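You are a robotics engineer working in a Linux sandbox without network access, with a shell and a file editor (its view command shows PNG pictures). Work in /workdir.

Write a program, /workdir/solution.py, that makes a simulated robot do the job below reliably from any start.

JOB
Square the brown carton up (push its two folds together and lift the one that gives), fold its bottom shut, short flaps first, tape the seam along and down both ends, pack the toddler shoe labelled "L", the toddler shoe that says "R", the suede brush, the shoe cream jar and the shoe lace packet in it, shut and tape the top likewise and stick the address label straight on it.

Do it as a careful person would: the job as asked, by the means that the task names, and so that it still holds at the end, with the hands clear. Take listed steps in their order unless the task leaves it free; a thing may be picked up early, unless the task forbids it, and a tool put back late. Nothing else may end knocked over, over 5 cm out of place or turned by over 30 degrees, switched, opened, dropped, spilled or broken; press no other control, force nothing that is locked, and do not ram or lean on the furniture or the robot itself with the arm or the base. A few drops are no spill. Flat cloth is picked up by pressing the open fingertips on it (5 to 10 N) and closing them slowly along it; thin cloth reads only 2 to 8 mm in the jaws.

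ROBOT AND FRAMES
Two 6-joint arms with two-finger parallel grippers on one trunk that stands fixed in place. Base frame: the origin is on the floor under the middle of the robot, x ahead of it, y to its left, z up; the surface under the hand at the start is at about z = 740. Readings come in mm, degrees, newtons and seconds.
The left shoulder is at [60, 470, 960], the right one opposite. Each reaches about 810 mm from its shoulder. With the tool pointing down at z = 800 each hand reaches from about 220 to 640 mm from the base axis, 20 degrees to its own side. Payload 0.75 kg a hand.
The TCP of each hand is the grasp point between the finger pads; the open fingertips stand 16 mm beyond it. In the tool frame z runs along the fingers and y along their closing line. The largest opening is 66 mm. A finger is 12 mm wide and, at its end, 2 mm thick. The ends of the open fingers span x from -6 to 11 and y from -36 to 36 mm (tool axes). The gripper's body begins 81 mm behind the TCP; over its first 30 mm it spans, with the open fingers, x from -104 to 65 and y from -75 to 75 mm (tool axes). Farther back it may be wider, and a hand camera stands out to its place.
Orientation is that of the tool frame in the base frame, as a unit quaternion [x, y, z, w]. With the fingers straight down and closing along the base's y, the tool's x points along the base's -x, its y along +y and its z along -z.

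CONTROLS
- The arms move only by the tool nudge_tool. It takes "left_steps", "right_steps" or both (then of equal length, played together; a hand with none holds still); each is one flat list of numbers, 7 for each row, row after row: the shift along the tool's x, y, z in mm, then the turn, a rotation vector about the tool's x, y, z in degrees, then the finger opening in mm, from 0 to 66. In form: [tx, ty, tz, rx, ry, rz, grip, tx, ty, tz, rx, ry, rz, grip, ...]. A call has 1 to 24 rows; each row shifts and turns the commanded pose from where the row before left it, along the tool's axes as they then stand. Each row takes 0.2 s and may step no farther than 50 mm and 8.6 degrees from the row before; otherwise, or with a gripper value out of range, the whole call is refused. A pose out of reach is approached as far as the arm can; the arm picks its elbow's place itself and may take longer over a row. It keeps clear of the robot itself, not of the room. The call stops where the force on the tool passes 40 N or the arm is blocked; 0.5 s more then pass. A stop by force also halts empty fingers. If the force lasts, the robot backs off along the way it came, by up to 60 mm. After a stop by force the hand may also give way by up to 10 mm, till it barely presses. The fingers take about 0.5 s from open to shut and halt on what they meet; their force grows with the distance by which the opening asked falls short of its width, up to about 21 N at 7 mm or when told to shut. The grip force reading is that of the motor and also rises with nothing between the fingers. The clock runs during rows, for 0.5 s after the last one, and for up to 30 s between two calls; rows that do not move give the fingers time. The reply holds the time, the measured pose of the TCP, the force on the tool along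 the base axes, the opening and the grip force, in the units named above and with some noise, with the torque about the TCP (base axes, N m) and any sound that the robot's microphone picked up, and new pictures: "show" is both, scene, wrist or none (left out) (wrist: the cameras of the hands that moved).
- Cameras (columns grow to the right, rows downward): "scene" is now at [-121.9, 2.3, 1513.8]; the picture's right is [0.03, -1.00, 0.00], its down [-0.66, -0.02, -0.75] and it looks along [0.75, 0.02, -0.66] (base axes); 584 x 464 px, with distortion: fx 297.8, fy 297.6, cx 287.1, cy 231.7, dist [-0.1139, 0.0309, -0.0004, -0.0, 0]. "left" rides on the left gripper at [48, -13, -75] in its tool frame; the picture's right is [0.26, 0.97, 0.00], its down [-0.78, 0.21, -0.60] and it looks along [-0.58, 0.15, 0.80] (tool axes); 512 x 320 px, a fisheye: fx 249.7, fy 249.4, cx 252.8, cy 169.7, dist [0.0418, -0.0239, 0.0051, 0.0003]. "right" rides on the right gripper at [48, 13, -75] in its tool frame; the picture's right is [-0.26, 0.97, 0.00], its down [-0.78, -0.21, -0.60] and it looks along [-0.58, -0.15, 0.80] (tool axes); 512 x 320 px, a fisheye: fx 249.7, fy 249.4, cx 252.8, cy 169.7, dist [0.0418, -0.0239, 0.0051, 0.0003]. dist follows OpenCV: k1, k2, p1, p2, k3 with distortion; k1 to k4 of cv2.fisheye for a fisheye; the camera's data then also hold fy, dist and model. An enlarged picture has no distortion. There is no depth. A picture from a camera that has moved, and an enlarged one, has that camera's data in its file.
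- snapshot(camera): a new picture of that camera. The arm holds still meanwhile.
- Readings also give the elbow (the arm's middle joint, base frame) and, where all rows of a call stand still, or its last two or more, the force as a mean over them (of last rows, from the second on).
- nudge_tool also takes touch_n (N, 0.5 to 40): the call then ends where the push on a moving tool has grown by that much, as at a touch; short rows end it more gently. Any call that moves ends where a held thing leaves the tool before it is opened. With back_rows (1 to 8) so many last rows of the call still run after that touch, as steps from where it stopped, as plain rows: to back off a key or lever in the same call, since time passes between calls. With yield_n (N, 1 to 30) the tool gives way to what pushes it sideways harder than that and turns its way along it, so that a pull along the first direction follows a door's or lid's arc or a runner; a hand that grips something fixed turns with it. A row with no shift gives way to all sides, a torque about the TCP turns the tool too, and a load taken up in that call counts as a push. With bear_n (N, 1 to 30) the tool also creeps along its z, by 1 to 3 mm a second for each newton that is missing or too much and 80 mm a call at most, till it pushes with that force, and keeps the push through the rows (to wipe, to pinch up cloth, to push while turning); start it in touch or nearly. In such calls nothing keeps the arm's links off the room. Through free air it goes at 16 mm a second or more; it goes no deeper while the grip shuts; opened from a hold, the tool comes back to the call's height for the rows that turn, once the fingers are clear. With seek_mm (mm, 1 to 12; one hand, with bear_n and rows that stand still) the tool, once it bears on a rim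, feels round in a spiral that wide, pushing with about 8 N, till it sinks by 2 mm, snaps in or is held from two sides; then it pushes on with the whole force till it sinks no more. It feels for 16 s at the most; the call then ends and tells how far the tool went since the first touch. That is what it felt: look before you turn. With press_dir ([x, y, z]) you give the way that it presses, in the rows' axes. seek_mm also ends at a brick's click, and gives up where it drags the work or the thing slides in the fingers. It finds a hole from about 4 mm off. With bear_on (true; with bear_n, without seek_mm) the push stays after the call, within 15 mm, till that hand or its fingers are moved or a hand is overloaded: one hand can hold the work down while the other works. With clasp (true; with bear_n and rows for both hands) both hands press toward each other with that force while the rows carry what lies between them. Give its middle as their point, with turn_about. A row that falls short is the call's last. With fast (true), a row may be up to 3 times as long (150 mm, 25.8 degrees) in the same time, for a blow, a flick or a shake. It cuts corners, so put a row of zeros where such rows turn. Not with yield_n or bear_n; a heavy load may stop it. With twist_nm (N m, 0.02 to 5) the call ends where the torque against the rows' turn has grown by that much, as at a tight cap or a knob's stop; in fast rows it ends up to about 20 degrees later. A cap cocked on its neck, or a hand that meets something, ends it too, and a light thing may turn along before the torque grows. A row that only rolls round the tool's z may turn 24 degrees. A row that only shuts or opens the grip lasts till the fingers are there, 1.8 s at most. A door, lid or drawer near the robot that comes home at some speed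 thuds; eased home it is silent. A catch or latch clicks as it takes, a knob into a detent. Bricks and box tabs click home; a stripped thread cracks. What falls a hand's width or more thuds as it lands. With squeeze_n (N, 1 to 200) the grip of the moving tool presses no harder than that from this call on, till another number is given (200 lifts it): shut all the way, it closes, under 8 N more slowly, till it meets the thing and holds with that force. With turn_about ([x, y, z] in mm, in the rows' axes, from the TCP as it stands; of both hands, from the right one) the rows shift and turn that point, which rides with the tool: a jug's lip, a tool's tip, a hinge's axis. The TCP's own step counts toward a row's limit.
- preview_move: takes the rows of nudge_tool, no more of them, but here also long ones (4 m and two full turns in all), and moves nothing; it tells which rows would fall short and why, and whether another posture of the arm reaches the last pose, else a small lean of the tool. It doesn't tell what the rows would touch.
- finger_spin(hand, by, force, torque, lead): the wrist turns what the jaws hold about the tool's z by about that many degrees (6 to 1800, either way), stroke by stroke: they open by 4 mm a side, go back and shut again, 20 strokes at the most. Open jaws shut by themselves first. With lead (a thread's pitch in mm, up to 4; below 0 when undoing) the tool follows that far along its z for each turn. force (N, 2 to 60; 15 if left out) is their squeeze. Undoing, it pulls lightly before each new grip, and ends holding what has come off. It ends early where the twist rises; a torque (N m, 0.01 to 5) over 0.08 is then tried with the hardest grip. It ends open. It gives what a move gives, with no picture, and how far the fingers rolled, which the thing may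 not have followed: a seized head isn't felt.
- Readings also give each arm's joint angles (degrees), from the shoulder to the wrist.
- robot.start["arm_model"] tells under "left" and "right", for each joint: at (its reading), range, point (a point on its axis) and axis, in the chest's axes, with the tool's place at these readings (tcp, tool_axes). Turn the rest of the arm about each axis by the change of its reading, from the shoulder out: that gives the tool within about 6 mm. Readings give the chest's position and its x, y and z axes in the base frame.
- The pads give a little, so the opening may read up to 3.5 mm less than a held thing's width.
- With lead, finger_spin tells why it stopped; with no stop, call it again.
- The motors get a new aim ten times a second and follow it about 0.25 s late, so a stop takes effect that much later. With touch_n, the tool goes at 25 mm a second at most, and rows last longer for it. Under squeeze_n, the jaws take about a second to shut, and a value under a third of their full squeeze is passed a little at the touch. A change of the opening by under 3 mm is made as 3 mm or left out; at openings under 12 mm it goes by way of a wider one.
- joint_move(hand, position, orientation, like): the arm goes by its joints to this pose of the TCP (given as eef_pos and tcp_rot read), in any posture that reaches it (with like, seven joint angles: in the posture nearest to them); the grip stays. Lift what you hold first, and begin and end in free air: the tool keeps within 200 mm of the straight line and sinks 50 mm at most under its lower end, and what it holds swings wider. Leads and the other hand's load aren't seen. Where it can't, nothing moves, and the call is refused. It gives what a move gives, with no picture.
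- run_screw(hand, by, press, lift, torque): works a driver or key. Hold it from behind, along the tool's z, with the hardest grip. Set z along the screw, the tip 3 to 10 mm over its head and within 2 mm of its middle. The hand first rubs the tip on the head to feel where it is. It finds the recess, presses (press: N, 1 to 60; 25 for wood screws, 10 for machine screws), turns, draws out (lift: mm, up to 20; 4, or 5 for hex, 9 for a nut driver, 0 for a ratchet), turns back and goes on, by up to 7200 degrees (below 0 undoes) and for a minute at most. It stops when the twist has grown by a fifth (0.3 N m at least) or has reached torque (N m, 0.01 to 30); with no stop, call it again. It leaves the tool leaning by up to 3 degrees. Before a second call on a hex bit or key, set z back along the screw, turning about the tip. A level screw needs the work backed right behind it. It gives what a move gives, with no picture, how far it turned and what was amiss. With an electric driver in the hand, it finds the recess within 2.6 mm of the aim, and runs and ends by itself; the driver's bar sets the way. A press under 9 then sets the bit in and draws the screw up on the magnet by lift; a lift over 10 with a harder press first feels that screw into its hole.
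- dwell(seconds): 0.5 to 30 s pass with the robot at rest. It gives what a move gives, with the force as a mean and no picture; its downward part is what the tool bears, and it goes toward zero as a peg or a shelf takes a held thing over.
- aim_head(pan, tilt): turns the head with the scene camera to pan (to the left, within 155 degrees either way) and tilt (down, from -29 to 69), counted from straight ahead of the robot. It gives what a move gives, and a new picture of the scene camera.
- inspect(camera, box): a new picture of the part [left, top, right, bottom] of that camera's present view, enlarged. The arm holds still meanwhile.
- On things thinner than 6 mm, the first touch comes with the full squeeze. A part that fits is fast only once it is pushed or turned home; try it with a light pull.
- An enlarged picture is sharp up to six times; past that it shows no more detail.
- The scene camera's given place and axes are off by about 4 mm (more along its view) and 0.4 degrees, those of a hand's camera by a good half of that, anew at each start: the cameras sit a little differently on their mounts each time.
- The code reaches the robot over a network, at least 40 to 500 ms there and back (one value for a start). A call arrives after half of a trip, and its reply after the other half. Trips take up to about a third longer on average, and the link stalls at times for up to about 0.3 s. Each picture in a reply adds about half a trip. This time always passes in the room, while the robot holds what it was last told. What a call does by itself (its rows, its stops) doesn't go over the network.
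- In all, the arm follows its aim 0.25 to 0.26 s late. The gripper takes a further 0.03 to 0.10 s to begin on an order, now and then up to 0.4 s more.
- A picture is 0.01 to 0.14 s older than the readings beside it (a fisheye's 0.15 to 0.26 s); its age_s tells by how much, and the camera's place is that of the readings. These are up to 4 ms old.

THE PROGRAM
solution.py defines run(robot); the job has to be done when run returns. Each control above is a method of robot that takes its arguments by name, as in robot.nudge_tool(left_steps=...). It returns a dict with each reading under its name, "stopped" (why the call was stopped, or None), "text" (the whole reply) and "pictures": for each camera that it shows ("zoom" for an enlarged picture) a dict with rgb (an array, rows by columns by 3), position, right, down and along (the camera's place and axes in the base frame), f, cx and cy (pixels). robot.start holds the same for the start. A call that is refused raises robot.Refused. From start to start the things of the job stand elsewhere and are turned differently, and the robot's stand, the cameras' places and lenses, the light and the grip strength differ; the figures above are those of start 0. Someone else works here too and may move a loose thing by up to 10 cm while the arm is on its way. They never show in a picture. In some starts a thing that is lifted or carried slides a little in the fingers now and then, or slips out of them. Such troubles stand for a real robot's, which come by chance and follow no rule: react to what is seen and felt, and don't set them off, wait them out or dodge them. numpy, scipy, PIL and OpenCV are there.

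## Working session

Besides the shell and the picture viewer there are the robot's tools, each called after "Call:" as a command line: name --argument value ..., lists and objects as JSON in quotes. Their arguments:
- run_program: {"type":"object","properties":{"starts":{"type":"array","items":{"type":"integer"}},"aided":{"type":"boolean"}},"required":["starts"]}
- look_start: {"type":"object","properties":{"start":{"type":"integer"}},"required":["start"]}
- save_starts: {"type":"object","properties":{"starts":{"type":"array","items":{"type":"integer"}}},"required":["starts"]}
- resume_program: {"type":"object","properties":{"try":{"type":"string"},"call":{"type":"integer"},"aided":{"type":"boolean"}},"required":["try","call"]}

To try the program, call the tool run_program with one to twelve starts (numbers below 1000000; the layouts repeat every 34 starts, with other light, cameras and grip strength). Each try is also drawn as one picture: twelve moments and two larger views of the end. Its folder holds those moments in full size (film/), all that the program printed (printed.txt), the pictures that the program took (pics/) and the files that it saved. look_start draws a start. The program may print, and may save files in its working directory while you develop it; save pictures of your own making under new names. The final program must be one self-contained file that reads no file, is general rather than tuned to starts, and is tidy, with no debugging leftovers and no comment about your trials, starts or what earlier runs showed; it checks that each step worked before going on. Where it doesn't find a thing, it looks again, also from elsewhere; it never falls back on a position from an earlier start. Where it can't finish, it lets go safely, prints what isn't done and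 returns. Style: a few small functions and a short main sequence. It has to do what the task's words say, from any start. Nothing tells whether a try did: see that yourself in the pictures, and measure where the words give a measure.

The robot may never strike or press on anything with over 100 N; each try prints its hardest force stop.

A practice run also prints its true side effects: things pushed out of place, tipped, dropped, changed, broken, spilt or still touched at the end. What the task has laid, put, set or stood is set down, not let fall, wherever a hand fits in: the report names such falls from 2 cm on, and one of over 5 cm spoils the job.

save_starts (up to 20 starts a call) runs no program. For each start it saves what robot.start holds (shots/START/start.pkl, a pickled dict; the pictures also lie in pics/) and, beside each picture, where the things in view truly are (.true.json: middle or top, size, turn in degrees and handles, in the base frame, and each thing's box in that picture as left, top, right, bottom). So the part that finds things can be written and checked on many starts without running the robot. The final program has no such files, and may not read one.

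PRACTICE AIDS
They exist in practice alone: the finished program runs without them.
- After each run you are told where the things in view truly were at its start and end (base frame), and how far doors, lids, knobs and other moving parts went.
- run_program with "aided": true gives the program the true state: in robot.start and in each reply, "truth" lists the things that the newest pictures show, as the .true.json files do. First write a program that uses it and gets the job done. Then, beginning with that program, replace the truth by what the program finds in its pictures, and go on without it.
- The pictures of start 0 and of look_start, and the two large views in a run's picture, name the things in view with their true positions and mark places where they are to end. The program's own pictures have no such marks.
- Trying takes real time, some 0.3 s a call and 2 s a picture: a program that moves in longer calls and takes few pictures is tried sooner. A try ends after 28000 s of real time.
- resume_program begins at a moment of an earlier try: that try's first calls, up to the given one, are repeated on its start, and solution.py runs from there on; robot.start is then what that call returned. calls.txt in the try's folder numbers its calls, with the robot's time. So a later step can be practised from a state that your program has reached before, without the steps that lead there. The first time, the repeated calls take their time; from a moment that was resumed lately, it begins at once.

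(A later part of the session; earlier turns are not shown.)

```bash
cd /workdir && cat src/f_carton.py src/g_fold.py src/i_pack.py
```

```text
# ---------------------------------------------------------------- the carton

LYING = move_by(z=88.5) @ turn(LEFT, -90)
ON_FLAPS, UPRIGHT, LID = 137, 52, 54
FAR, NEAR = 270, 90


def hinge(wall, angle):
    """The frame of an upper flap, x out of its outer face and z along it; a wall is named by the way it faces."""
    return turn(UP, wall) @ pose((120, 0, 47) if wall % 180 else (85, 0, 50.5)) @ turn(LEFT, -angle)


def on_flap(wall, angle, up, along=0, off=5):
    return at(hinge(wall, angle), (off, along, up))


def panels(frame, upper, lower):
    """The walls and flaps as boxes; the frame is the carton's middle, with x across the seam and y along it toward the robot."""
    parts = []
    for wall, high, low in zip((0, 90, 180, 270), upper, lower):
        out, half, length = (120, 85, 82.5) if wall % 180 else (85, 120, 86.4)
        parts.append(box(frame @ turn(UP, wall), (out, -half - 2, -50.5), (out + 3.5, half + 2, 50.5)))
        for flap in (hinge(wall, high), turn(UP, wall) @ turn(AHEAD, 180) @ turn(UP, -wall) @ hinge(wall, low)):
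            parts.append(box(frame @ flap, (0, 2.8 - half, 0), (3.5, half - 2.8, length)))
    return parts


def corners(boxes, step=999):
    return np.vstack([at(frame, shell(-half, half, step)) for frame, half in boxes])


def flat_box(flat):
    return box(flat, (-137, -290, 0), (137, 120, 14))


def flaps(right=0, near=0, left=0, far=0):
    return vec(left, near, right, far)


SHUT = flaps(90, 90, 90, 90)


# ---------------------------------------------------------------- squaring the carton and standing it up

def both(poses):
    return {hand: poses(side) for hand, side in SIDE.items()}


def on_flat(flat, side, h):
    tip = at(flat, (0, 180 * side - 85, 11 + h))
    return point(tip, bearing(tip - shoulder(side)), 80)


def slide_flat(rig, flat, goal):
    """Draws the flat carton over the table under two fingertips."""
    way = densely([flat, goal], 2 + int(gap(flat, goal) / 30))
    for hand, side in SIDE.items():
        rig.go(hand, [on_flat(flat, side, 70)] + [on_flat(f, side, 0) for f in way], grip=0)
    rig.move(**both(lambda s: on_flat(flat, s, 15)))
    rig.settle(*SIDE)
    rig.move(speed=45, rest=1, **{hand: [arm.pushing(on_flat(f, arm.side, 0), -5 * UP) for f in way] for hand, arm in rig.arms.items()})
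    rig.move(**both(lambda s: on_flat(goal, s, 90)))


def at_left_fold(flat, a, out=0):
    """The left fingertips against the fold, and then up the wall and leaning back as it is raised by a."""
    share = np.interp(a, (44, 84), (0, 1))
    return flat @ point((-10, 121 + out - 30 * share * cos(a) + 2 * share, 30 * share), -90, 66 - 18 * share, -90)


def at_right_fold(flat, a, out=0):
    """The open right hand with its lower fingertip on the fold, the wall raised by a."""
    tip = (-10, -118 - 170 * cos(a) - 5.5 * sin(a) - out, max(168 * sin(a) - 4, 9.5))
    return flat @ point(tip, 90 - 40 * sin(a), 74 - 19 * sin(a), 90 - 40 * sin(a)) @ move_by(y=30)


def on_tube(flat, h=0):
    return flat @ point((0, 20, 177 + h), -60, 64)


def lift_fold(rig, flat, force):
    """Pushes the two folds together and lifts the right one; the right hand ends astride the corner, pressing the tube down.

    The left fingertips stand on the table, for the carton only gives if they meet its lower layer."""
    left, right, inward, flat = rig.left, rig.right, flat[:3, 1], flat @ move_by(y=4)
    angles = [0, 0, 4, 8, 12, 16] + list(range(24, 89, 8)) + [90]
    rig.go('left', [raised(at_left_fold(flat, 0), 80)] + [at_left_fold(flat, a) for a in angles], grip=0)
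    rig.go('right', [raised(at_right_fold(flat, 0, 13), 80)] + [at_right_fold(flat, a) for a in angles], grip=60)
    rig.move(left=raised(at_left_fold(flat, 0), 15), right=raised(at_right_fold(flat, 0, 13), 15))
    rig.settle(*SIDE)
    rig.move(left=raised(at_left_fold(flat, 0), -3), right=at_right_fold(flat, 0, 13), speed=35, rest=1)
    table = left.tcp[2, 3] - left.aim[2, 3] - 3.5
    rig.settle('right')
    squeeze = inward * np.interp(angles, (10, 24, 48), (force, 7, 1.5))[:, None] * (np.arange(len(angles)) > 0)[:, None]
    stop = [left.pushing(raised(at_left_fold(flat, a), table), -f) for a, f in zip(angles, squeeze)]
    arc = [right.pushing(at_right_fold(flat, a), f) for a, f in zip(angles, squeeze)]
    apart = lambda: size(at(left.tcp, (0, 0, 16)) - at(right.tcp, (0, -30, 16)))
    rig.move(left=stop[:2], right=arc[:2], speed=25)
    flat_span = apart()
    rig.move(left=stop[2:8], right=arc[2:8], speed=35)
    if apart() > flat_span - 4.5:
        rig.move(left=stop[7::-1], right=arc[7::-1] + [at_right_fold(flat, 0, 13)], speed=50)
        raise Trouble('the folds do not give')
    rig.move(left=stop[8:], right=arc[8:], speed=70)
    astride = raised(at_right_fold(flat, 90), -8)
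    rig.move(right=[astride, right.pushing(astride, -12 * UP, (0, 30, 16))], speed=30, rest=1)
    rig.move(left=[at_left_fold(flat, 90, 20), raised(at_left_fold(flat, 90, 70), 120)])


def take_over(rig, flat):
    """The left hand presses the tube down and frees the right one."""
    rig.go('left', [on_tube(flat, 70), on_tube(flat)], grip=0)
    rig.move(left=on_tube(flat, 14))
    rig.settle('left')
    rig.move(left=rig.left.pushing(on_tube(flat), -16 * UP), speed=30, rest=1)
    rig.move(right=[raised(at_right_fold(flat, 90, 12), 10), raised(at_right_fold(flat, 90, 110), 40)], speed=80)


def lying_short(flat, side):
    """The way of a fingertip that folds a short bottom flap of the lying tube."""
    def finger(a):
        tip = on_flap(90 * side, a, np.interp(a, (30, 105), (66, 60)), side * np.interp(a, (15, 85), (-10, 25)), 6)
        return flat @ point(at(LYING, tip), -side * np.interp(a, (0, 105), (80, 56)), np.interp(a, (15, 85), (28, 17)), -30 * side)
    return [shifted(finger(-15), flat[:3, 1] * 40 * side + UP * 50)] + [finger(a) for a in range(-15, 106, 10)]


def fold_lying(rig, flat, hand):
    way = lying_short(flat, SIDE[hand])
    rig.go(hand, way, grip=0)
    rig.move(**{hand: way[1]})
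    rig.settle(hand)
    rig.move(speed=55, rest=8, **{hand: way[2:]})
    rig.move(**{hand: [way[8], way[4], way[2], shifted(way[2], flat[:3, 1] * 60 * SIDE[hand] + UP * 140)]})


PINCH = point((86.75, -20, 95), -90, 65)


def raising(flat, goal):
    """The carton's poses from lying to standing on its top flaps, a little over the goal."""
    way = []
    for s in np.linspace(0, 1, 13):
        tipped = blend(flat, goal, s ** 1.5) @ turn(LEFT, -90 * max(0, 1 - 1.2 * s))
        lowest = at(tipped, shell((-88.5, -123, -ON_FLAPS), (88.5, 123, 0), 999))[:, 2].min()
        way.append(raised(tipped, TABLE + min(200 * s, 20) - lowest))
    return way


def stand_up(rig, flat, goal):
    """Pinches the upper long flap and stands the tube on its top flaps, bottom up."""
    way = [t @ PINCH for t in raising(flat, goal)]
    before = raised(back(way[0], 58), 5)
    rig.go('left', [shifted(back(before, 12), flat[:3, 1] * 100 + UP * 110), before] + way, grip=40)
    rig.move(left=before)
    rig.settle('left')
    rig.move(left=way[0])
    rig.settle('left')
    expect(1 < rig.jaws('left', 0) < 8, 'the long flap is not in the fingers')
    rig.move(left=way[1:], speed=100)
    rig.settle('left')
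    rig.move(left=raised(goal, -4) @ PINCH, speed=40, rest=2)
    rig.jaws('left', 30)
    rig.move(left=[back(rig.left.aim, 80), shifted(back(rig.left.aim, 80), vec(0, 150, 30))])


# ---------------------------------------------------------------- shutting the flaps that point up

def on_short(work, side, a):
    """The right fingertip on the far short flap, the left one on the near flap."""
    tip = on_flap(NEAR if side > 0 else FAR, a, np.interp(a, (60, 120), (66, 58)), -40 * side)
    lean = (-60, np.interp(a, (35, 110), (45, 58)), -90) if side > 0 else (-10, np.interp(a, (35, 110), (56, 68)))
    return work @ point(tip, *lean)


def sink_shorts(rig, work, start):
    """Folds both short flaps at once, so that the carton stays put, and well past level, so that they spring back less."""
    angles = np.linspace(start - 18, 124, 14)
    for hand, side in SIDE.items():
        rig.go(hand, [raised(back(on_short(work, side, angles[0]), 30), 20)] + [on_short(work, side, a) for a in angles], grip=0)
    rig.move(**both(lambda s: on_short(work, s, angles[0])))
    rig.settle(*SIDE)
    rig.move(speed=50, rest=15, **both(lambda s: [on_short(work, s, a) for a in angles]))
    rig.move(speed=90, **both(lambda s: [back(on_short(work, s, 100), 25), back(on_short(work, s, 60), 60)]))
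    rig.move(**both(lambda s: shifted(rig.arms['left' if s > 0 else 'right'].aim, 110 * s * work[:3, 0] + 20 * UP)))


def wedge(work, s, h, lean=0):
    return work @ move_by(-15, s, 47 + h) @ turn(AHEAD, -lean) @ point((0, 0, 0), 180, 75)


def on_long_edge(work, side, a, press=14):
    """A finger's flank on the edge of a long flap."""
    tip = on_flap(90 - 90 * side, a, 86.4, 82 if side < 0 else 45, 2) + UP * (8 - press)
    lean = (25, np.interp(a, (15, 55, 95), (10, 24, 40))) if side < 0 else (190, np.interp(a, (15, 90), (10, 22)), 180)
    return back(work @ point(tip, *lean), -20)


def fold_right_long(rig, work):
    """The left hand's open fingers hold both short flaps down till the right long flap is over them."""
    edge = lambda a, press=14: on_long_edge(work, -1, a, press)
    way = [wedge(work, 90, 150, 30), wedge(work, 10, 60, 14), wedge(work, 0, 15)]
    rig.go('right', [raised(back(edge(0), 90), 50), edge(0, -15)] + [edge(a) for a in range(0, 96, 10)], grip=0)
    rig.go('left', way + [wedge(work, 0, -35)], grip=66)
    rig.move(left=way)
    rig.settle('left')
    rig.move(left=wedge(work, 0, -34), speed=35)
    rig.move(right=edge(0, -15))
    rig.settle('right')
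    rig.move(right=[edge(a) for a in (0, 5, 10, 15, 22, 30, 38, 45)], speed=35)
    rig.jaws('left', 20)
    rig.move(left=way[::-1] + [shifted(way[0], work[:3, 0] * 200)])
    rig.move(right=[edge(a) for a in range(55, 96, 10)], speed=45, rest=5)
    rig.move(right=[edge(70, -10), edge(50, -30)])


def fold_left_long(rig, work):
    """Folds the left long flap down beside the right one; the left hand stays on both."""
    hold = lambda a, h=0: work @ point(on_flap(180, a, 58, 45) + UP * h, 25, 45)
    edge = lambda a, press=14: on_long_edge(work, 1, a, press)
    rig.go('left', [raised(back(edge(0), 90), 50), edge(0, -15)] + [edge(a) for a in range(0, 91, 10)], grip=0)
    rig.move(right=[raised(rig.right.aim, 25), hold(40, 45)])
    rig.move(left=edge(0, -15), right=hold(40, 15))
    rig.settle(*SIDE)
    rig.move(right=[hold(a) for a in range(40, 91, 10)] + [hold(90, -10)], speed=45)
    rig.move(left=[edge(a) for a in (0, 5, 10, 15, 22, 30, 38, 45, 60, 75, 90)], speed=35, rest=1)
    away = back(raised(rig.right.aim, 40), 60)
    rig.move(right=[away, shifted(away, vec(-20, -120, 20))])


def turned(work, goal, a):
    """The line between the two hands, on the way of turning the carton over."""
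    middle = blend(work, pose((*goal[:2, 3], work[2, 3]), goal[:3, :3]), np.interp(a, (20, 140), (0, 1)))
    return raised(middle, np.interp(a, (0, 12, 40, 140, 168, 180), (0, 45, 72, 72, 30, -9)) - 28)


def clasp(work, goal, side, a, out=0):
    if side < 0:
        return turned(work, goal, a) @ point((-88.5 - out, 0, 12), 0, 28)
    return turned(work, goal, a) @ turn(AHEAD, a) @ point((88.5 + out, 0, 0), 180, np.interp(a, (0, 90, 180), (17, 0, -13)), 180)


def turn_over(rig, work, goal):
    """The open left hand rolls the carton over, against the right fingertips as a pivot."""
    hands = lambda a, out, h=0: both(lambda s: raised(clasp(work, goal, s, a, out), h))
    angles = [0, 4, 8, 12] + list(range(20, 165, 10)) + [168, 174, 180]
    for hand, side in SIDE.items():
        rig.go(hand, [hands(0, 50, 130)[hand], hands(0, 25)[hand]] + [hands(a, 0)[hand] for a in angles], grip=66 * (side > 0))
    rig.move(**hands(0, 20))
    rig.settle(*SIDE)
    rig.move(speed=25, rest=1, **hands(0, -12))
    rig.move(speed=70, spin=30, **both(lambda s: [clasp(work, goal, s, a, -12) for a in angles[1:]]))
    rig.move(speed=30, rest=1, **hands(180, -12, -20))
    rig.move(speed=40, **hands(180, 25, -16))
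    rig.move(**hands(180, 60, 160))


# ---------------------------------------------------------------- packing

GOODS = {'shoe': (130, 56, 44), 'brush': (95, 34, 28), 'jar': (52, 52, 38), 'packet': (75, 40, 22)}
SLOTS = [('shoe', 36, -46), ('shoe', -36, -46), ('brush', -54, 68), ('jar', 0, 56), ('packet', 53, 66)]


def thing_box(kind, place):
    length, width, height = GOODS[kind]
    return box(place, (-length / 2, -width / 2, 0), (length / 2, width / 2, height))


def grasp(kind, lean, off):
    """The hand on a thing, off before its middle, leaning back along its length."""
    return point((off, 0, 16 if kind == 'shoe' else 7), 0, 90 - lean)


def plan_grasp(rig, kind, place, s):
    """The best way to take the thing for a slot at s along the seam: (merit, pose of the thing, lean, off)."""
    best, off = (14, -22) if s < 0 else (0, 0 if kind == 'jar' else 14)
    def merit(way):
        hand = way[0] @ grasp(kind, way[1], off)
        return min(ease(rig, 'left', [hand, raised(hand, 35), raised(hand, 70)], 66, least=-6), 14) - abs(way[1] - best) * 0.4
    turns = range(0, 360, 20) if kind == 'jar' else (0, 180)
    way = max(((place @ turn(UP, a), lean) for a in turns for lean in range(best - 15, best + 16, 5)), key=merit)
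    return merit(way), *way, off


def lowering(work, kind, t, s, lean, off):
    """The hand's way down into the carton; it is tilted so that its body stays in the middle of the opening."""
    tilt, best = -0.46 * t, 14 if s < 0 else 0
    rim = GOODS[kind][1] / 2 * abs(sin(tilt)) + GOODS[kind][0] / 2.5 * abs(sin(lean - best))
    hand = lambda share, h, lean: work @ move_by(t * share, s * share, h) @ turn(LEFT, tilt * share) @ turn(UP, -90) @ grasp(kind, lean, off)
    return [hand(0.3, 165, best + 10), hand(1, 48 + rim, best), hand(1, -27 + rim, best), hand(1, -47 + rim, best)]


def pick(rig, kind, hand):
    rig.move(left=hand, speed=80)
    rig.settle('left')
    width = rig.jaws('left', 0)
    expect(GOODS[kind][1] * 0.6 < width < GOODS[kind][1] + 6, f'the {kind} is not in the fingers')
    rig.move(left=raised(hand, 70))
    return width


def place_in(rig, way, width):
    rig.go('left', densely(way))
    rig.move(left=way[1], speed=100)
    rig.settle('left')
    expect(rig.left.width > width - 8, 'it slipped out of the fingers')
    rig.move(left=way[2], speed=100)
    rig.settle('left')
    rig.move(left=way[3], speed=40, rest=1)
    rig.jaws('left', min(width + 12, 66))
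    rig.move(left=way[1::-1], speed=120)


def rake(rig, kind, place, pull=110):
    """Draws a thing that lies too far off toward the left shoulder, with the open fingers behind it."""
    length, width, height = GOODS[kind]
    az = bearing(place[:3, 3] - shoulder(1))
    out = turn(UP, az)[:3, 0]
    tip = place[:3, 3] + out * (length / 2 * abs(out @ place[:3, 0]) + width / 2 * abs(out @ place[:3, 1]) + 22) + UP * 8
    behind = lambda el: point(tip + out * 0.6 * height * cos(el) / sin(el), az, el)
    el = next((el for el in range(80, 20, -3) if room(1, [behind(el), raised(behind(el), 80)]) > 14), None)
    expect(el, f'the {kind} is out of reach')
    end = point(tip - out * pull, az, min(el + 26, 82))
    rig.go('left', [raised(behind(el), 80), behind(el), end], grip=50)
    rig.move(left=raised(behind(el), 45))
    rig.settle('left')
    rig.move(left=[behind(el), end], speed=70)
    rig.move(left=[shifted(end, out * 8 + UP * 10), raised(end, 130)])


# ---------------------------------------------------------------- the address label

LABEL_HIGH = 75
ON_LID = move_by(-44, -35, LID) @ turn(UP, -90)


def on_label(h=0, dx=0, pitch=8):
    """The fingers on the corner of the label's near end, in the label's frame."""
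    return move_by(dx - 37, -17, h) @ turn(LEFT, pitch) @ point((0, 0, 0), 45, 0, 90)


def take_label(rig, label, work):
    hand = label @ point((-37, -17, 0), 45, 8, 90)
    way = [shifted(hand, -25 * label[:3, 0] + 6 * UP), shifted(hand, -50 * label[:3, 0] + 60 * UP), raised(hand, 120), work @ ON_LID @ on_label(80, 8, 10)]
    rig.go('right', [raised(back(hand, 60), 90), back(hand, 50), hand] + densely(way), grip=26)
    rig.move(right=back(hand, 50))
    rig.settle('right')
    rig.move(right=hand, speed=50)
    rig.settle('right')
    rig.jaws('right', 0)
    rig.move(right=way[0], speed=25)
    rig.move(right=way[1:], speed=90)


def lay_label(rig, goal):
    """Lowers the label's drooping end on the lid, pins it, draws the fingers out from under the other end and dabs it down."""
    dab = lambda x, y, h: goal @ point((x, y, h), -35, 68)
    rig.move(right=goal @ on_label(62, 8, 10))
    rig.settle('right')
    rig.move(right=[goal @ on_label(*key) for key in ((44, 8, 10), (25, 3, 12), (8, 0, 14))], speed=30)
    rig.go('left', [dab(25, 0, 90), dab(25, 0, 0), dab(-45, 0, 0)], grip=0)
    rig.move(left=dab(25, 0, 15))
    rig.settle('left')
    rig.move(left=rig.left.pushing(dab(25, 0, 0), -12 * UP), speed=30, rest=1)
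    rig.jaws('right', 14)
    aside = shifted(goal @ on_label(12, 0, 14), -45 * goal[:3, 1])
    rig.move(right=aside, speed=30)
    rig.move(right=shifted(aside, 90 * UP - 60 * goal[:3, 1]))
    for x in (48, 0, -25, -48):
        rig.move(left=[raised(rig.left.aim, 22), dab(x, 0, 15), rig.left.pushing(dab(x, 0, 0), -10 * UP)], speed=60, rest=2)
    rig.move(left=dab(-48, 0, 120))
```

```bash
cd /workdir && cat src/c_view.py src/d_cal.py src/e_things.py
```

```text
# ---------------------------------------------------------------- pictures

class View:
    """A picture with its camera's model."""

    def __init__(self, picture):
        self.rgb = np.ascontiguousarray(picture['rgb'])
        self.f, self.c = vec(picture['f'], picture.get('fy', picture['f'])), vec(picture['cx'], picture['cy'])
        self.fisheye, self.dist = picture.get('model') == 'fisheye', vec(*picture.get('dist', np.zeros(5)))
        self.pose = pose(picture['position'], Rotation.from_matrix(np.c_[picture['right'], picture['down'], picture['along']]).as_matrix())
        self.hidden = np.zeros(self.rgb.shape[:2], np.uint8)

    def hide(self, points):
        """Marks what lies behind the hull of these points as not seen."""
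        points = points[at(inv(self.pose), points)[:, 2] > 5]
        if len(points) > 2:
            cv2.fillConvexPoly(self.hidden, cv2.convexHull(self.project(points).clip(-9999, 9999).astype(np.int32)), 1)

    def sample(self, image, pixels):
        """The image's values at these pixels; NaN where it shows nothing of the scene."""
        u, v = np.moveaxis(pixels, -1, 0)
        seen = map_coordinates(self.hidden, [v, u], order=0, cval=1) == 0
        return np.where(seen, map_coordinates(image, [v, u], order=1), np.nan)

    def project(self, points):
        p, k = at(inv(self.pose), np.atleast_2d(points)), self.dist
        if self.fisheye:
            r = np.hypot(p[:, 0], p[:, 1]) + 1e-9
            a = np.arctan2(r, p[:, 2])
            xy = p[:, :2] * (a * np.polyval([*k[3::-1], 1], np.minimum(a, 1.5) ** 2) / r)[:, None]
        else:
            x, y = (p[:, :2] / np.maximum(p[:, 2:], 1e-3)).T
            r2 = np.minimum(x * x + y * y, 4)
            g = np.polyval([k[4], k[1], k[0], 1], r2)
            xy = np.c_[x * g + 2 * k[2] * x * y + k[3] * (r2 + 2 * x * x), y * g + k[2] * (r2 + 2 * y * y) + 2 * k[3] * x * y]
        return xy * self.f + self.c

    def flat(self, image, frame, xs, ys):
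        """An image of this view as it falls on the xy plane of frame: rows follow xs and columns ys."""
        gx, gy = np.meshgrid(xs, ys, indexing='ij')
        u, v = self.project(at(frame, np.c_[gx.ravel(), gy.ravel(), np.zeros(gx.size)])).astype(np.float32).T
        return cv2.remap(image, u.reshape(gx.shape), v.reshape(gx.shape), cv2.INTER_LINEAR)

    def colour(self, hues, saturation, value):
        """Where the hue (-60 to 300) lies in that range and saturation and value (0 to 1) are at least those."""
        h, s, v = cv2.split(cv2.cvtColor(cv2.GaussianBlur(self.rgb, (0, 0), 0.7).astype(np.float32) / 255, cv2.COLOR_RGB2HSV))
        h = (h + 60) % 360 - 60
        return ((h >= hues[0]) & (h <= hues[1]) & (s >= saturation) & (v >= value)).astype(np.float32)


def likely_places(view, image, shape, window, yaws, step=4):
    """Poses within the window (x from, to, y from, to) where the image fills the shape's outline and not a ring round it, best first."""
    body = np.vstack(shape)
    level = move_by(z=TABLE + (body[:, 2].min() + body[:, 2].max()) / 2)
    eye = at(inv(level), view.pose[:3, 3]) - (np.mean(window[:2]), np.mean(window[2:]), 0)
    far = np.linalg.norm(body[:, :2], axis=1).max()
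    ring = max(3, int(far / 7 / step))
    n = int((far + np.ptp(body[:, 2])) / step) + ring
    xs, ys = (np.arange(low - n * step, high + n * step, step) for low, high in (window[:2], window[2:]))
    plan = view.flat(np.where(view.hidden, 0, image - 0.2).astype(np.float32), level, xs, ys)
    found = []
    for yaw in yaws:
        inside = np.zeros((2 * n + 1, 2 * n + 1), np.float32)
        for part in shape:
            rays = at(inv(level) @ spot(0, 0, yaw), part) - eye
            shadow = eye - rays * eye[2] / rays[:, 2:]
            cv2.fillConvexPoly(inside, cv2.convexHull((16 * (shadow[:, 1::-1] / step + n)).astype(np.int32)), 1, shift=4)
        round_it = cv2.dilate(inside, None, iterations=ring) - inside
        score = cv2.matchTemplate(plan, inside / inside.sum() - round_it / round_it.sum(), cv2.TM_CCORR)
        for _ in range(4):
            i, j = np.unravel_index(score.argmax(), score.shape)
            found.append((float(score[i, j]), spot(xs[i + n], ys[j + n], yaw)))
            cv2.circle(score, (int(j), int(i)), int(far / step), -1, -1)
    places = []
    for score, t in sorted(found, key=lambda f: -f[0]):
        if all(gap(t, other) > 0.7 * far for _, other in places):
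            places.append((score, t))
    return places


def find_edges(view, image, points, outer, reach, least):
    """Searches from the points toward the outer points and back, within reach mm, for where the image falls off most.

    Gives the pixels found, the directions across the edge, and which of the points have an edge."""
    pixels = view.project(points)
    across = view.project(outer[0]) - pixels
    along = view.project(outer[1]) - pixels
    normal = along[:, ::-1] * (1, -1) / np.linalg.norm(along, axis=1, keepdims=True)
    normal *= np.sign((normal * across).sum(1, keepdims=True))
    reach = np.maximum(reach * view.f[0] / np.linalg.norm(points - view.pose[:3, 3], axis=1), 1.5)[:, None]
    s = np.arange(-reach.max() - 2, reach.max() + 2.1, 0.5)
    profile = view.sample(image, pixels[:, None] + s[:, None] * normal[:, None])
    s, fall = s[2:-2], np.nan_to_num(profile[:, :-4] - profile[:, 4:])
    peak = (fall * np.clip(1 - 0.5 * (s / reach) ** 2, 0, None) * (abs(s) <= reach)).argmax(1)
    best = fall[np.arange(len(peak)), peak]
    weight = np.clip(fall - 0.6 * best[:, None], 0, None) * (abs(s - s[peak][:, None]) < 2.2) + 1e-9
    return pixels + normal * ((weight * s).sum(1) / weight.sum(1))[:, None], normal, best > least


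def misfit(view, points, edges):
    pixels, normal, found = edges
    return ((view.project(points) - pixels) * normal).sum(1)[found]


def improve(residual, z, noise, rounds=3):
    """Robust least squares from z on, for parameters that are scaled to be about 0 +- 1 beforehand."""
    for _ in range(rounds):
        r = residual(z)
        slope = np.array([(residual(z + 0.01 * d) - r) / 0.01 for d in np.eye(len(z))]).reshape(len(z), -1)
        weighted = slope / (noise ** 2 + 2 * r ** 2)
        z = z - np.linalg.solve(weighted @ slope.T + np.eye(len(z)), weighted @ r + z)
    return z


# ---------------------------------------------------------------- the flat carton, and what it tells of arms and cameras

CARD = (22, 48), 0.22, 0.3


def lens(side):
    """The hand camera in the tool frame."""
    return move_by(48, -13 * side, -75) @ turn(UP, 90 - 15 * side) @ turn(AHEAD, -36.7)


def hide_fingers(view, side, width):
    tool = view.pose @ inv(lens(side))
    for s in (1, -1):
        view.hide(at(tool, np.vstack([np.linspace((x * 9, s * (width / 2 + y * 5 - 3), 19), (x * 24, s * (width / 2 + y * 45 - 3), -75), 12)
                                      for x in (-1, 1) for y in (0, 1)])))


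def flat_edges():
    """Points on the upper flaps' edges of the flat carton, the way out at each, and which of them belong to its outline."""
    rows = []
    for s in (1, -1):
        rows += [(s * 136.9, y, s, 0, 1) for y in np.linspace(-280, -60, 12)]
        rows += [(s * x, y, 0, out, outline) for x in np.linspace(60, 120, 5)
                 for y, out, outline in ((-287.1, -1, 1), (117.5, 1, 1), (-52.8, 1, 0), (-47.2, -1, 0))]
    rows += [(129.5, y, 1, 0, 2) for y in np.linspace(-40, 110, 8)] + [(-129.5, y, -1, 0, 2) for y in np.linspace(-40, 110, 8)]
    x, y, dx, dy, outline = np.transpose(rows)
    return np.c_[x, y, np.interp(y, (-50, 120), (13.7, 7.7))], np.c_[dx, dy, 0 * x], outline


def match_flat(view, flat, reach):
    points, out, outline = flat_edges()
    outer = at(flat, points + out), at(flat, points + np.cross(UP, out))
    clear = at(flat, points)[:, 0] > (215 if view.fisheye else 255)
    if reach > 6:
        pixels, normal, found = find_edges(view, cv2.GaussianBlur(view.colour(*CARD), (0, 0), 1), at(flat, points), outer, reach, 0.4)
        return pixels, normal, found & clear & (outline > 0)
    pixels, normal, found = find_edges(view, cv2.GaussianBlur(view.rgb[..., 0] / 255, (0, 0), 0.6), at(flat, points), outer, reach, 0.07)
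    return pixels, normal, found & clear & (outline < 2)


def calibrate(rig, flat, shots):
    """Fits the joints' zeros, the cameras' mounts and the flat carton's pose to pictures of it: (arm or None, joints, view)."""
    spread = np.r_[np.tile(np.r_[[0.5] * 3, [2.5] * 3, [1.5] * 6, [0.2] * 3], 2), 3, 3, 4, [0.3] * 3, 30, 30, 5]
    given = [view.pose for _, _, view in shots]
    mount = lambda x: pose(x[:3], from_rotvec(x[3:]))
    home, points = vec(10, 0, 105, 0, 75, 0), flat_edges()[0]

    def apply(z):
        x = z * spread
        for arm, y in zip(rig.arms.values(), (x[:15], x[15:30])):
            arm.zero, arm.mount = y[:6], mount(y[9:])
            arm.shift = y[6:9] + (arm_frames(arm.side, home)[-1] - arm_frames(arm.side, home + y[:6])[-1])[:3, 3]
        rig.head_mount = mount(x[30:36])
        for (arm, joints, view), t in zip(shots, given):
            view.pose = arm.error(joints) @ t @ arm.mount if arm else t @ rig.head_mount
        return flat @ move_by(*x[36:38]) @ turn(UP, x[38])

    def residual(z):
        placed = at(apply(z), points)
        return np.concatenate([misfit(view, placed, e) for (_, _, view), e in zip(shots, edges)])

    z = np.zeros(len(spread))
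    for reach in (45, 25, 12, 5, 3, 2):
        edges = [match_flat(view, apply(z), reach) for _, _, view in shots]
        z = improve(residual, z, reach / 3)
    rig.debug = z * spread, residual(z), edges
    return apply(z)


def looking(side, target, far, az, el, roll):
    """A hand pose from which its camera sees the target, that far off, above the fingers."""
    hand = point((0, 0, 0), bearing(target - shoulder(side)) + az * side, el, roll * side)
    return shifted(hand, target - at(hand @ lens(side), (0, -0.2 * far, far)))


def find_flat(rig):
    outline = [prism(oblong(272, 405, 0, -85), 12)]
    score, flat = likely_places(rig.overview, rig.overview.colour(*CARD), outline, (220, 620, -120, 330), range(-27, 37, 3), 5)[0]
    expect(score > 0.4, 'the flat carton is not to be seen')
    return flat


def survey_flat(rig, flat):
    """Looks at the flat carton with all three cameras, from wrist postures that differ widely."""
    shots = [(None, None, rig.zoom(at(flat, (0, -85, 10)), 240))]
    for hand, side in SIDE.items():
        for az, el, roll in ((0, 88, 0), (-30, 70, 70), (10, 52, 140), (30, 70, -70), (-10, 52, -140)):
            poses = (looking(side, at(flat, (0, y * side - 85, 12)), 240, az, el - lower, roll) for y in (40, 90, 140) for lower in (0, 12, 24))
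            for t in list(filter(lambda t: room(side, [t]) > 8 and t[2, 3] > 855, poses))[:1]:
                rig.go(hand, [t])
                shots.append((rig.arms[hand], rig.arms[hand].joints, rig.snap(hand)))
        rig.park(hand)
    return calibrate(rig, flat, shots)


# ---------------------------------------------------------------- finding the loose things

def prism(outline, *heights):
    return np.array([(x, y, z) for x, y in outline for z in heights], float)


def circle(x, y, r):
    return [(x + r * cos(a), y + r * sin(a)) for a in range(0, 360, 15)]


def oblong(length, width, x=0, y=0):
    return list(product((x - length / 2, x + length / 2), (y - width / 2, y + width / 2)))


SOLE = [(x, s * y) for x, y in ((-65, 4), (-60, 14), (-50, 20), (-35, 22), (25, 28), (45, 24), (58, 14), (65, 4)) for s in (1, -1)]
UPPER_OF_SHOE = [(x, s * y, z) for x, y, z in ((-62, 4, 43), (-55, 12, 43), (-35, 17, 41), (10, 12, 43), (38, 12, 32), (60, 6, 20)) for s in (1, -1)]
SHAPES = {'shoe': [np.vstack([prism(SOLE, 1, 12), UPPER_OF_SHOE])],
          'brush': [np.vstack([prism(oblong(94, 33), 14, 27), prism(oblong(86, 26), 4)])],
          'jar': [prism(circle(0, 0, 26), 1, 38)],
          'packet': [prism(oblong(75, 40), 0, 22)],
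          'gun': [prism(circle(37, 9, 55), 5, 52), prism(oblong(125, 19, -89.5, -17), 12, 45)],
          'label': [prism(oblong(114, 76), 75)]}


def stands_out(view, near):
    """How much each pixel differs from the grey table round that place: 0 for the table or a shadow, 1 for a thing."""
    rgb = cv2.GaussianBlur(view.rgb, (0, 0), 0.6).astype(np.float32) + 8
    round_it = view.project(np.c_[near[:2] + shell((-130, -130, 0), (130, 130, 0), 12)[:, :2], np.full(1058, TABLE)])
    samples = np.array([view.sample(rgb[..., c], round_it) for c in range(3)]).T
    samples = samples[np.isfinite(samples[:, 0])]
    if len(samples) < 20:
        return np.zeros(rgb.shape[:2], np.float32)
    vivid = np.ptp(samples, axis=1) / samples.max(1) + samples.max(1) / 400
    ratio = rgb / np.median(samples[vivid <= np.percentile(vivid, 40)], axis=0).astype(np.float32)
    return np.tanh(1.6 * np.ptp(ratio, axis=2) + 0.7 * np.clip(ratio.mean(2) - 1.5, 0, None))


def silhouette(view, points):
    """Points along the outline that this convex body shows, with the way out and the way along at each."""
    eye, middle = view.pose[:3, 3], points.mean(0)
    rays = at(inv(pose(eye, Rotation.align_vectors([middle - eye], [UP])[0].as_matrix())), points)
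    hull = points[cv2.convexHull((1000 * rays[:, :2] / rays[:, 2:]).astype(np.float32), returnPoints=False)[:, 0]]
    rows = [(a + (b - a) * s, (b - a) / size(b - a)) for a, b in zip(hull, np.roll(hull, -1, 0))
            for n in [1 + int(size(b - a) / 7)] for s in (np.arange(n) + 0.5) / n]
    on, along = np.array(rows).transpose(1, 0, 2)
    return on, (on + 0.05 * (on - middle), on + along)


def fit_shape(view, image, shape, guess, reaches=(12, 7, 4, 3), least=0.18):
    """The pose near the guess at which the shape's outline lies on the image's edges, and the share of it that does."""
    placed = lambda z: guess @ move_by(*z[:2] * 25) @ turn(UP, z[2] * 15)
    z = np.zeros(3)
    for reach in reaches:
        outlines = [silhouette(view, at(placed(z), part)) for part in shape]
        edges = [find_edges(view, image, on, outer, reach, least) for on, outer in outlines]
        own = [at(inv(placed(z)), on) for on, _ in outlines]
        residual = lambda z: np.concatenate([misfit(view, at(placed(z), p), e) for p, e in zip(own, edges)])
        scale = view.f[0] / gap(view.pose, guess)
        z = improve(residual, z, scale * reach / 2.5, rounds=2)
    seen = sum(np.isfinite(view.sample(image, view.project(on))).sum() for on, _ in outlines)
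    return placed(z), (np.abs(residual(z)) < 2.5 * scale).sum() / max(seen, 0.6 * sum(map(len, own)))


def likeness(view, kind, near):
    """How much each pixel looks like a part of that kind of thing, and an image whose edges are its outline."""
    if kind == 'label':
        white, scale = cv2.GaussianBlur(view.rgb.min(2).astype(np.float32) / 255, (0, 0), 0.6), view.f[0] / size(near - view.pose[:3, 3])
        plain = cv2.morphologyEx(white, cv2.MORPH_CLOSE, np.ones((1 + 2 * int(4 * scale),) * 2))
        return np.tanh((plain - cv2.GaussianBlur(plain, (0, 0), 14 * scale)) / 0.03) * np.clip(2 * plain, 0, 1), 5 * plain
    apart = stands_out(view, near)
    red, teal = view.colour((-30, 17), 0.25, 0.1), view.colour((120, 220), 0.2, 0.1)
    if kind == 'gun':
        return np.maximum(view.colour((-30, 45), 0.25, 0.2), 0.6 * apart), apart + view.rgb[..., 0] / 255
    return {'jar': teal, 'packet': red}.get(kind, apart * (1 - red) * (1 - teal)), apart


def heel_dark(view, shoe):
    """How much darker a shoe is over its opening than at the like place toward its toe."""
    grey = view.rgb.mean(2)
    shade = lambda s: np.nanmean(np.r_[128, view.sample(grey, view.project(at(shoe, shell((s * -42, -5, 39), (s * -16, 5, 40), 4))))])
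    return (shade(-1) - shade(1)) / (shade(-1) + shade(1))


def find(view, kind, window):
    """The poses of things of that kind in the window, the surest first."""
    like, edges = likeness(view, kind, vec(np.mean(window[:2]), np.mean(window[2:]), TABLE))
    yaws = {'jar': [0], 'gun': range(-48, 49, 6), 'label': range(-60, 61, 6)}.get(kind, range(0, 360 if kind == 'shoe' else 180, 12))
    found = []
    for fill, guess in likely_places(view, like, SHAPES[kind], window, yaws)[:5]:
        guesses = [guess, guess @ turn(UP, 180)] if kind == 'shoe' else [guess]
        fits = [fit_shape(view, edges, SHAPES[kind], g) for g in guesses]
        place, share = max(fits, key=lambda f: heel_dark(view, f[0]))
        sure = fill * share * (np.clip(2 * heel_dark(view, place), 0, 1) if kind == 'shoe' else 1)
        LOG.append((kind, fill, share, sure, place))
        if sure > SURE[kind]:
            found.append((sure, place))
    return [place for _, place in sorted(found, key=lambda f: -f[0])]


def find_placard(view):
    """The foot of the leaflet that stands at the back of the table."""
    foot = [prism([(0, -215), (0, 215), (130, 250), (130, -250)], 0)]
    return likely_places(view, stands_out(view, vec(600, 0, TABLE)), foot, (560, 860, -200, 260), range(-20, 21, 2), 5)[0][1]
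LOG = []
SURE = dict.fromkeys(SHAPES, 0.1)
```

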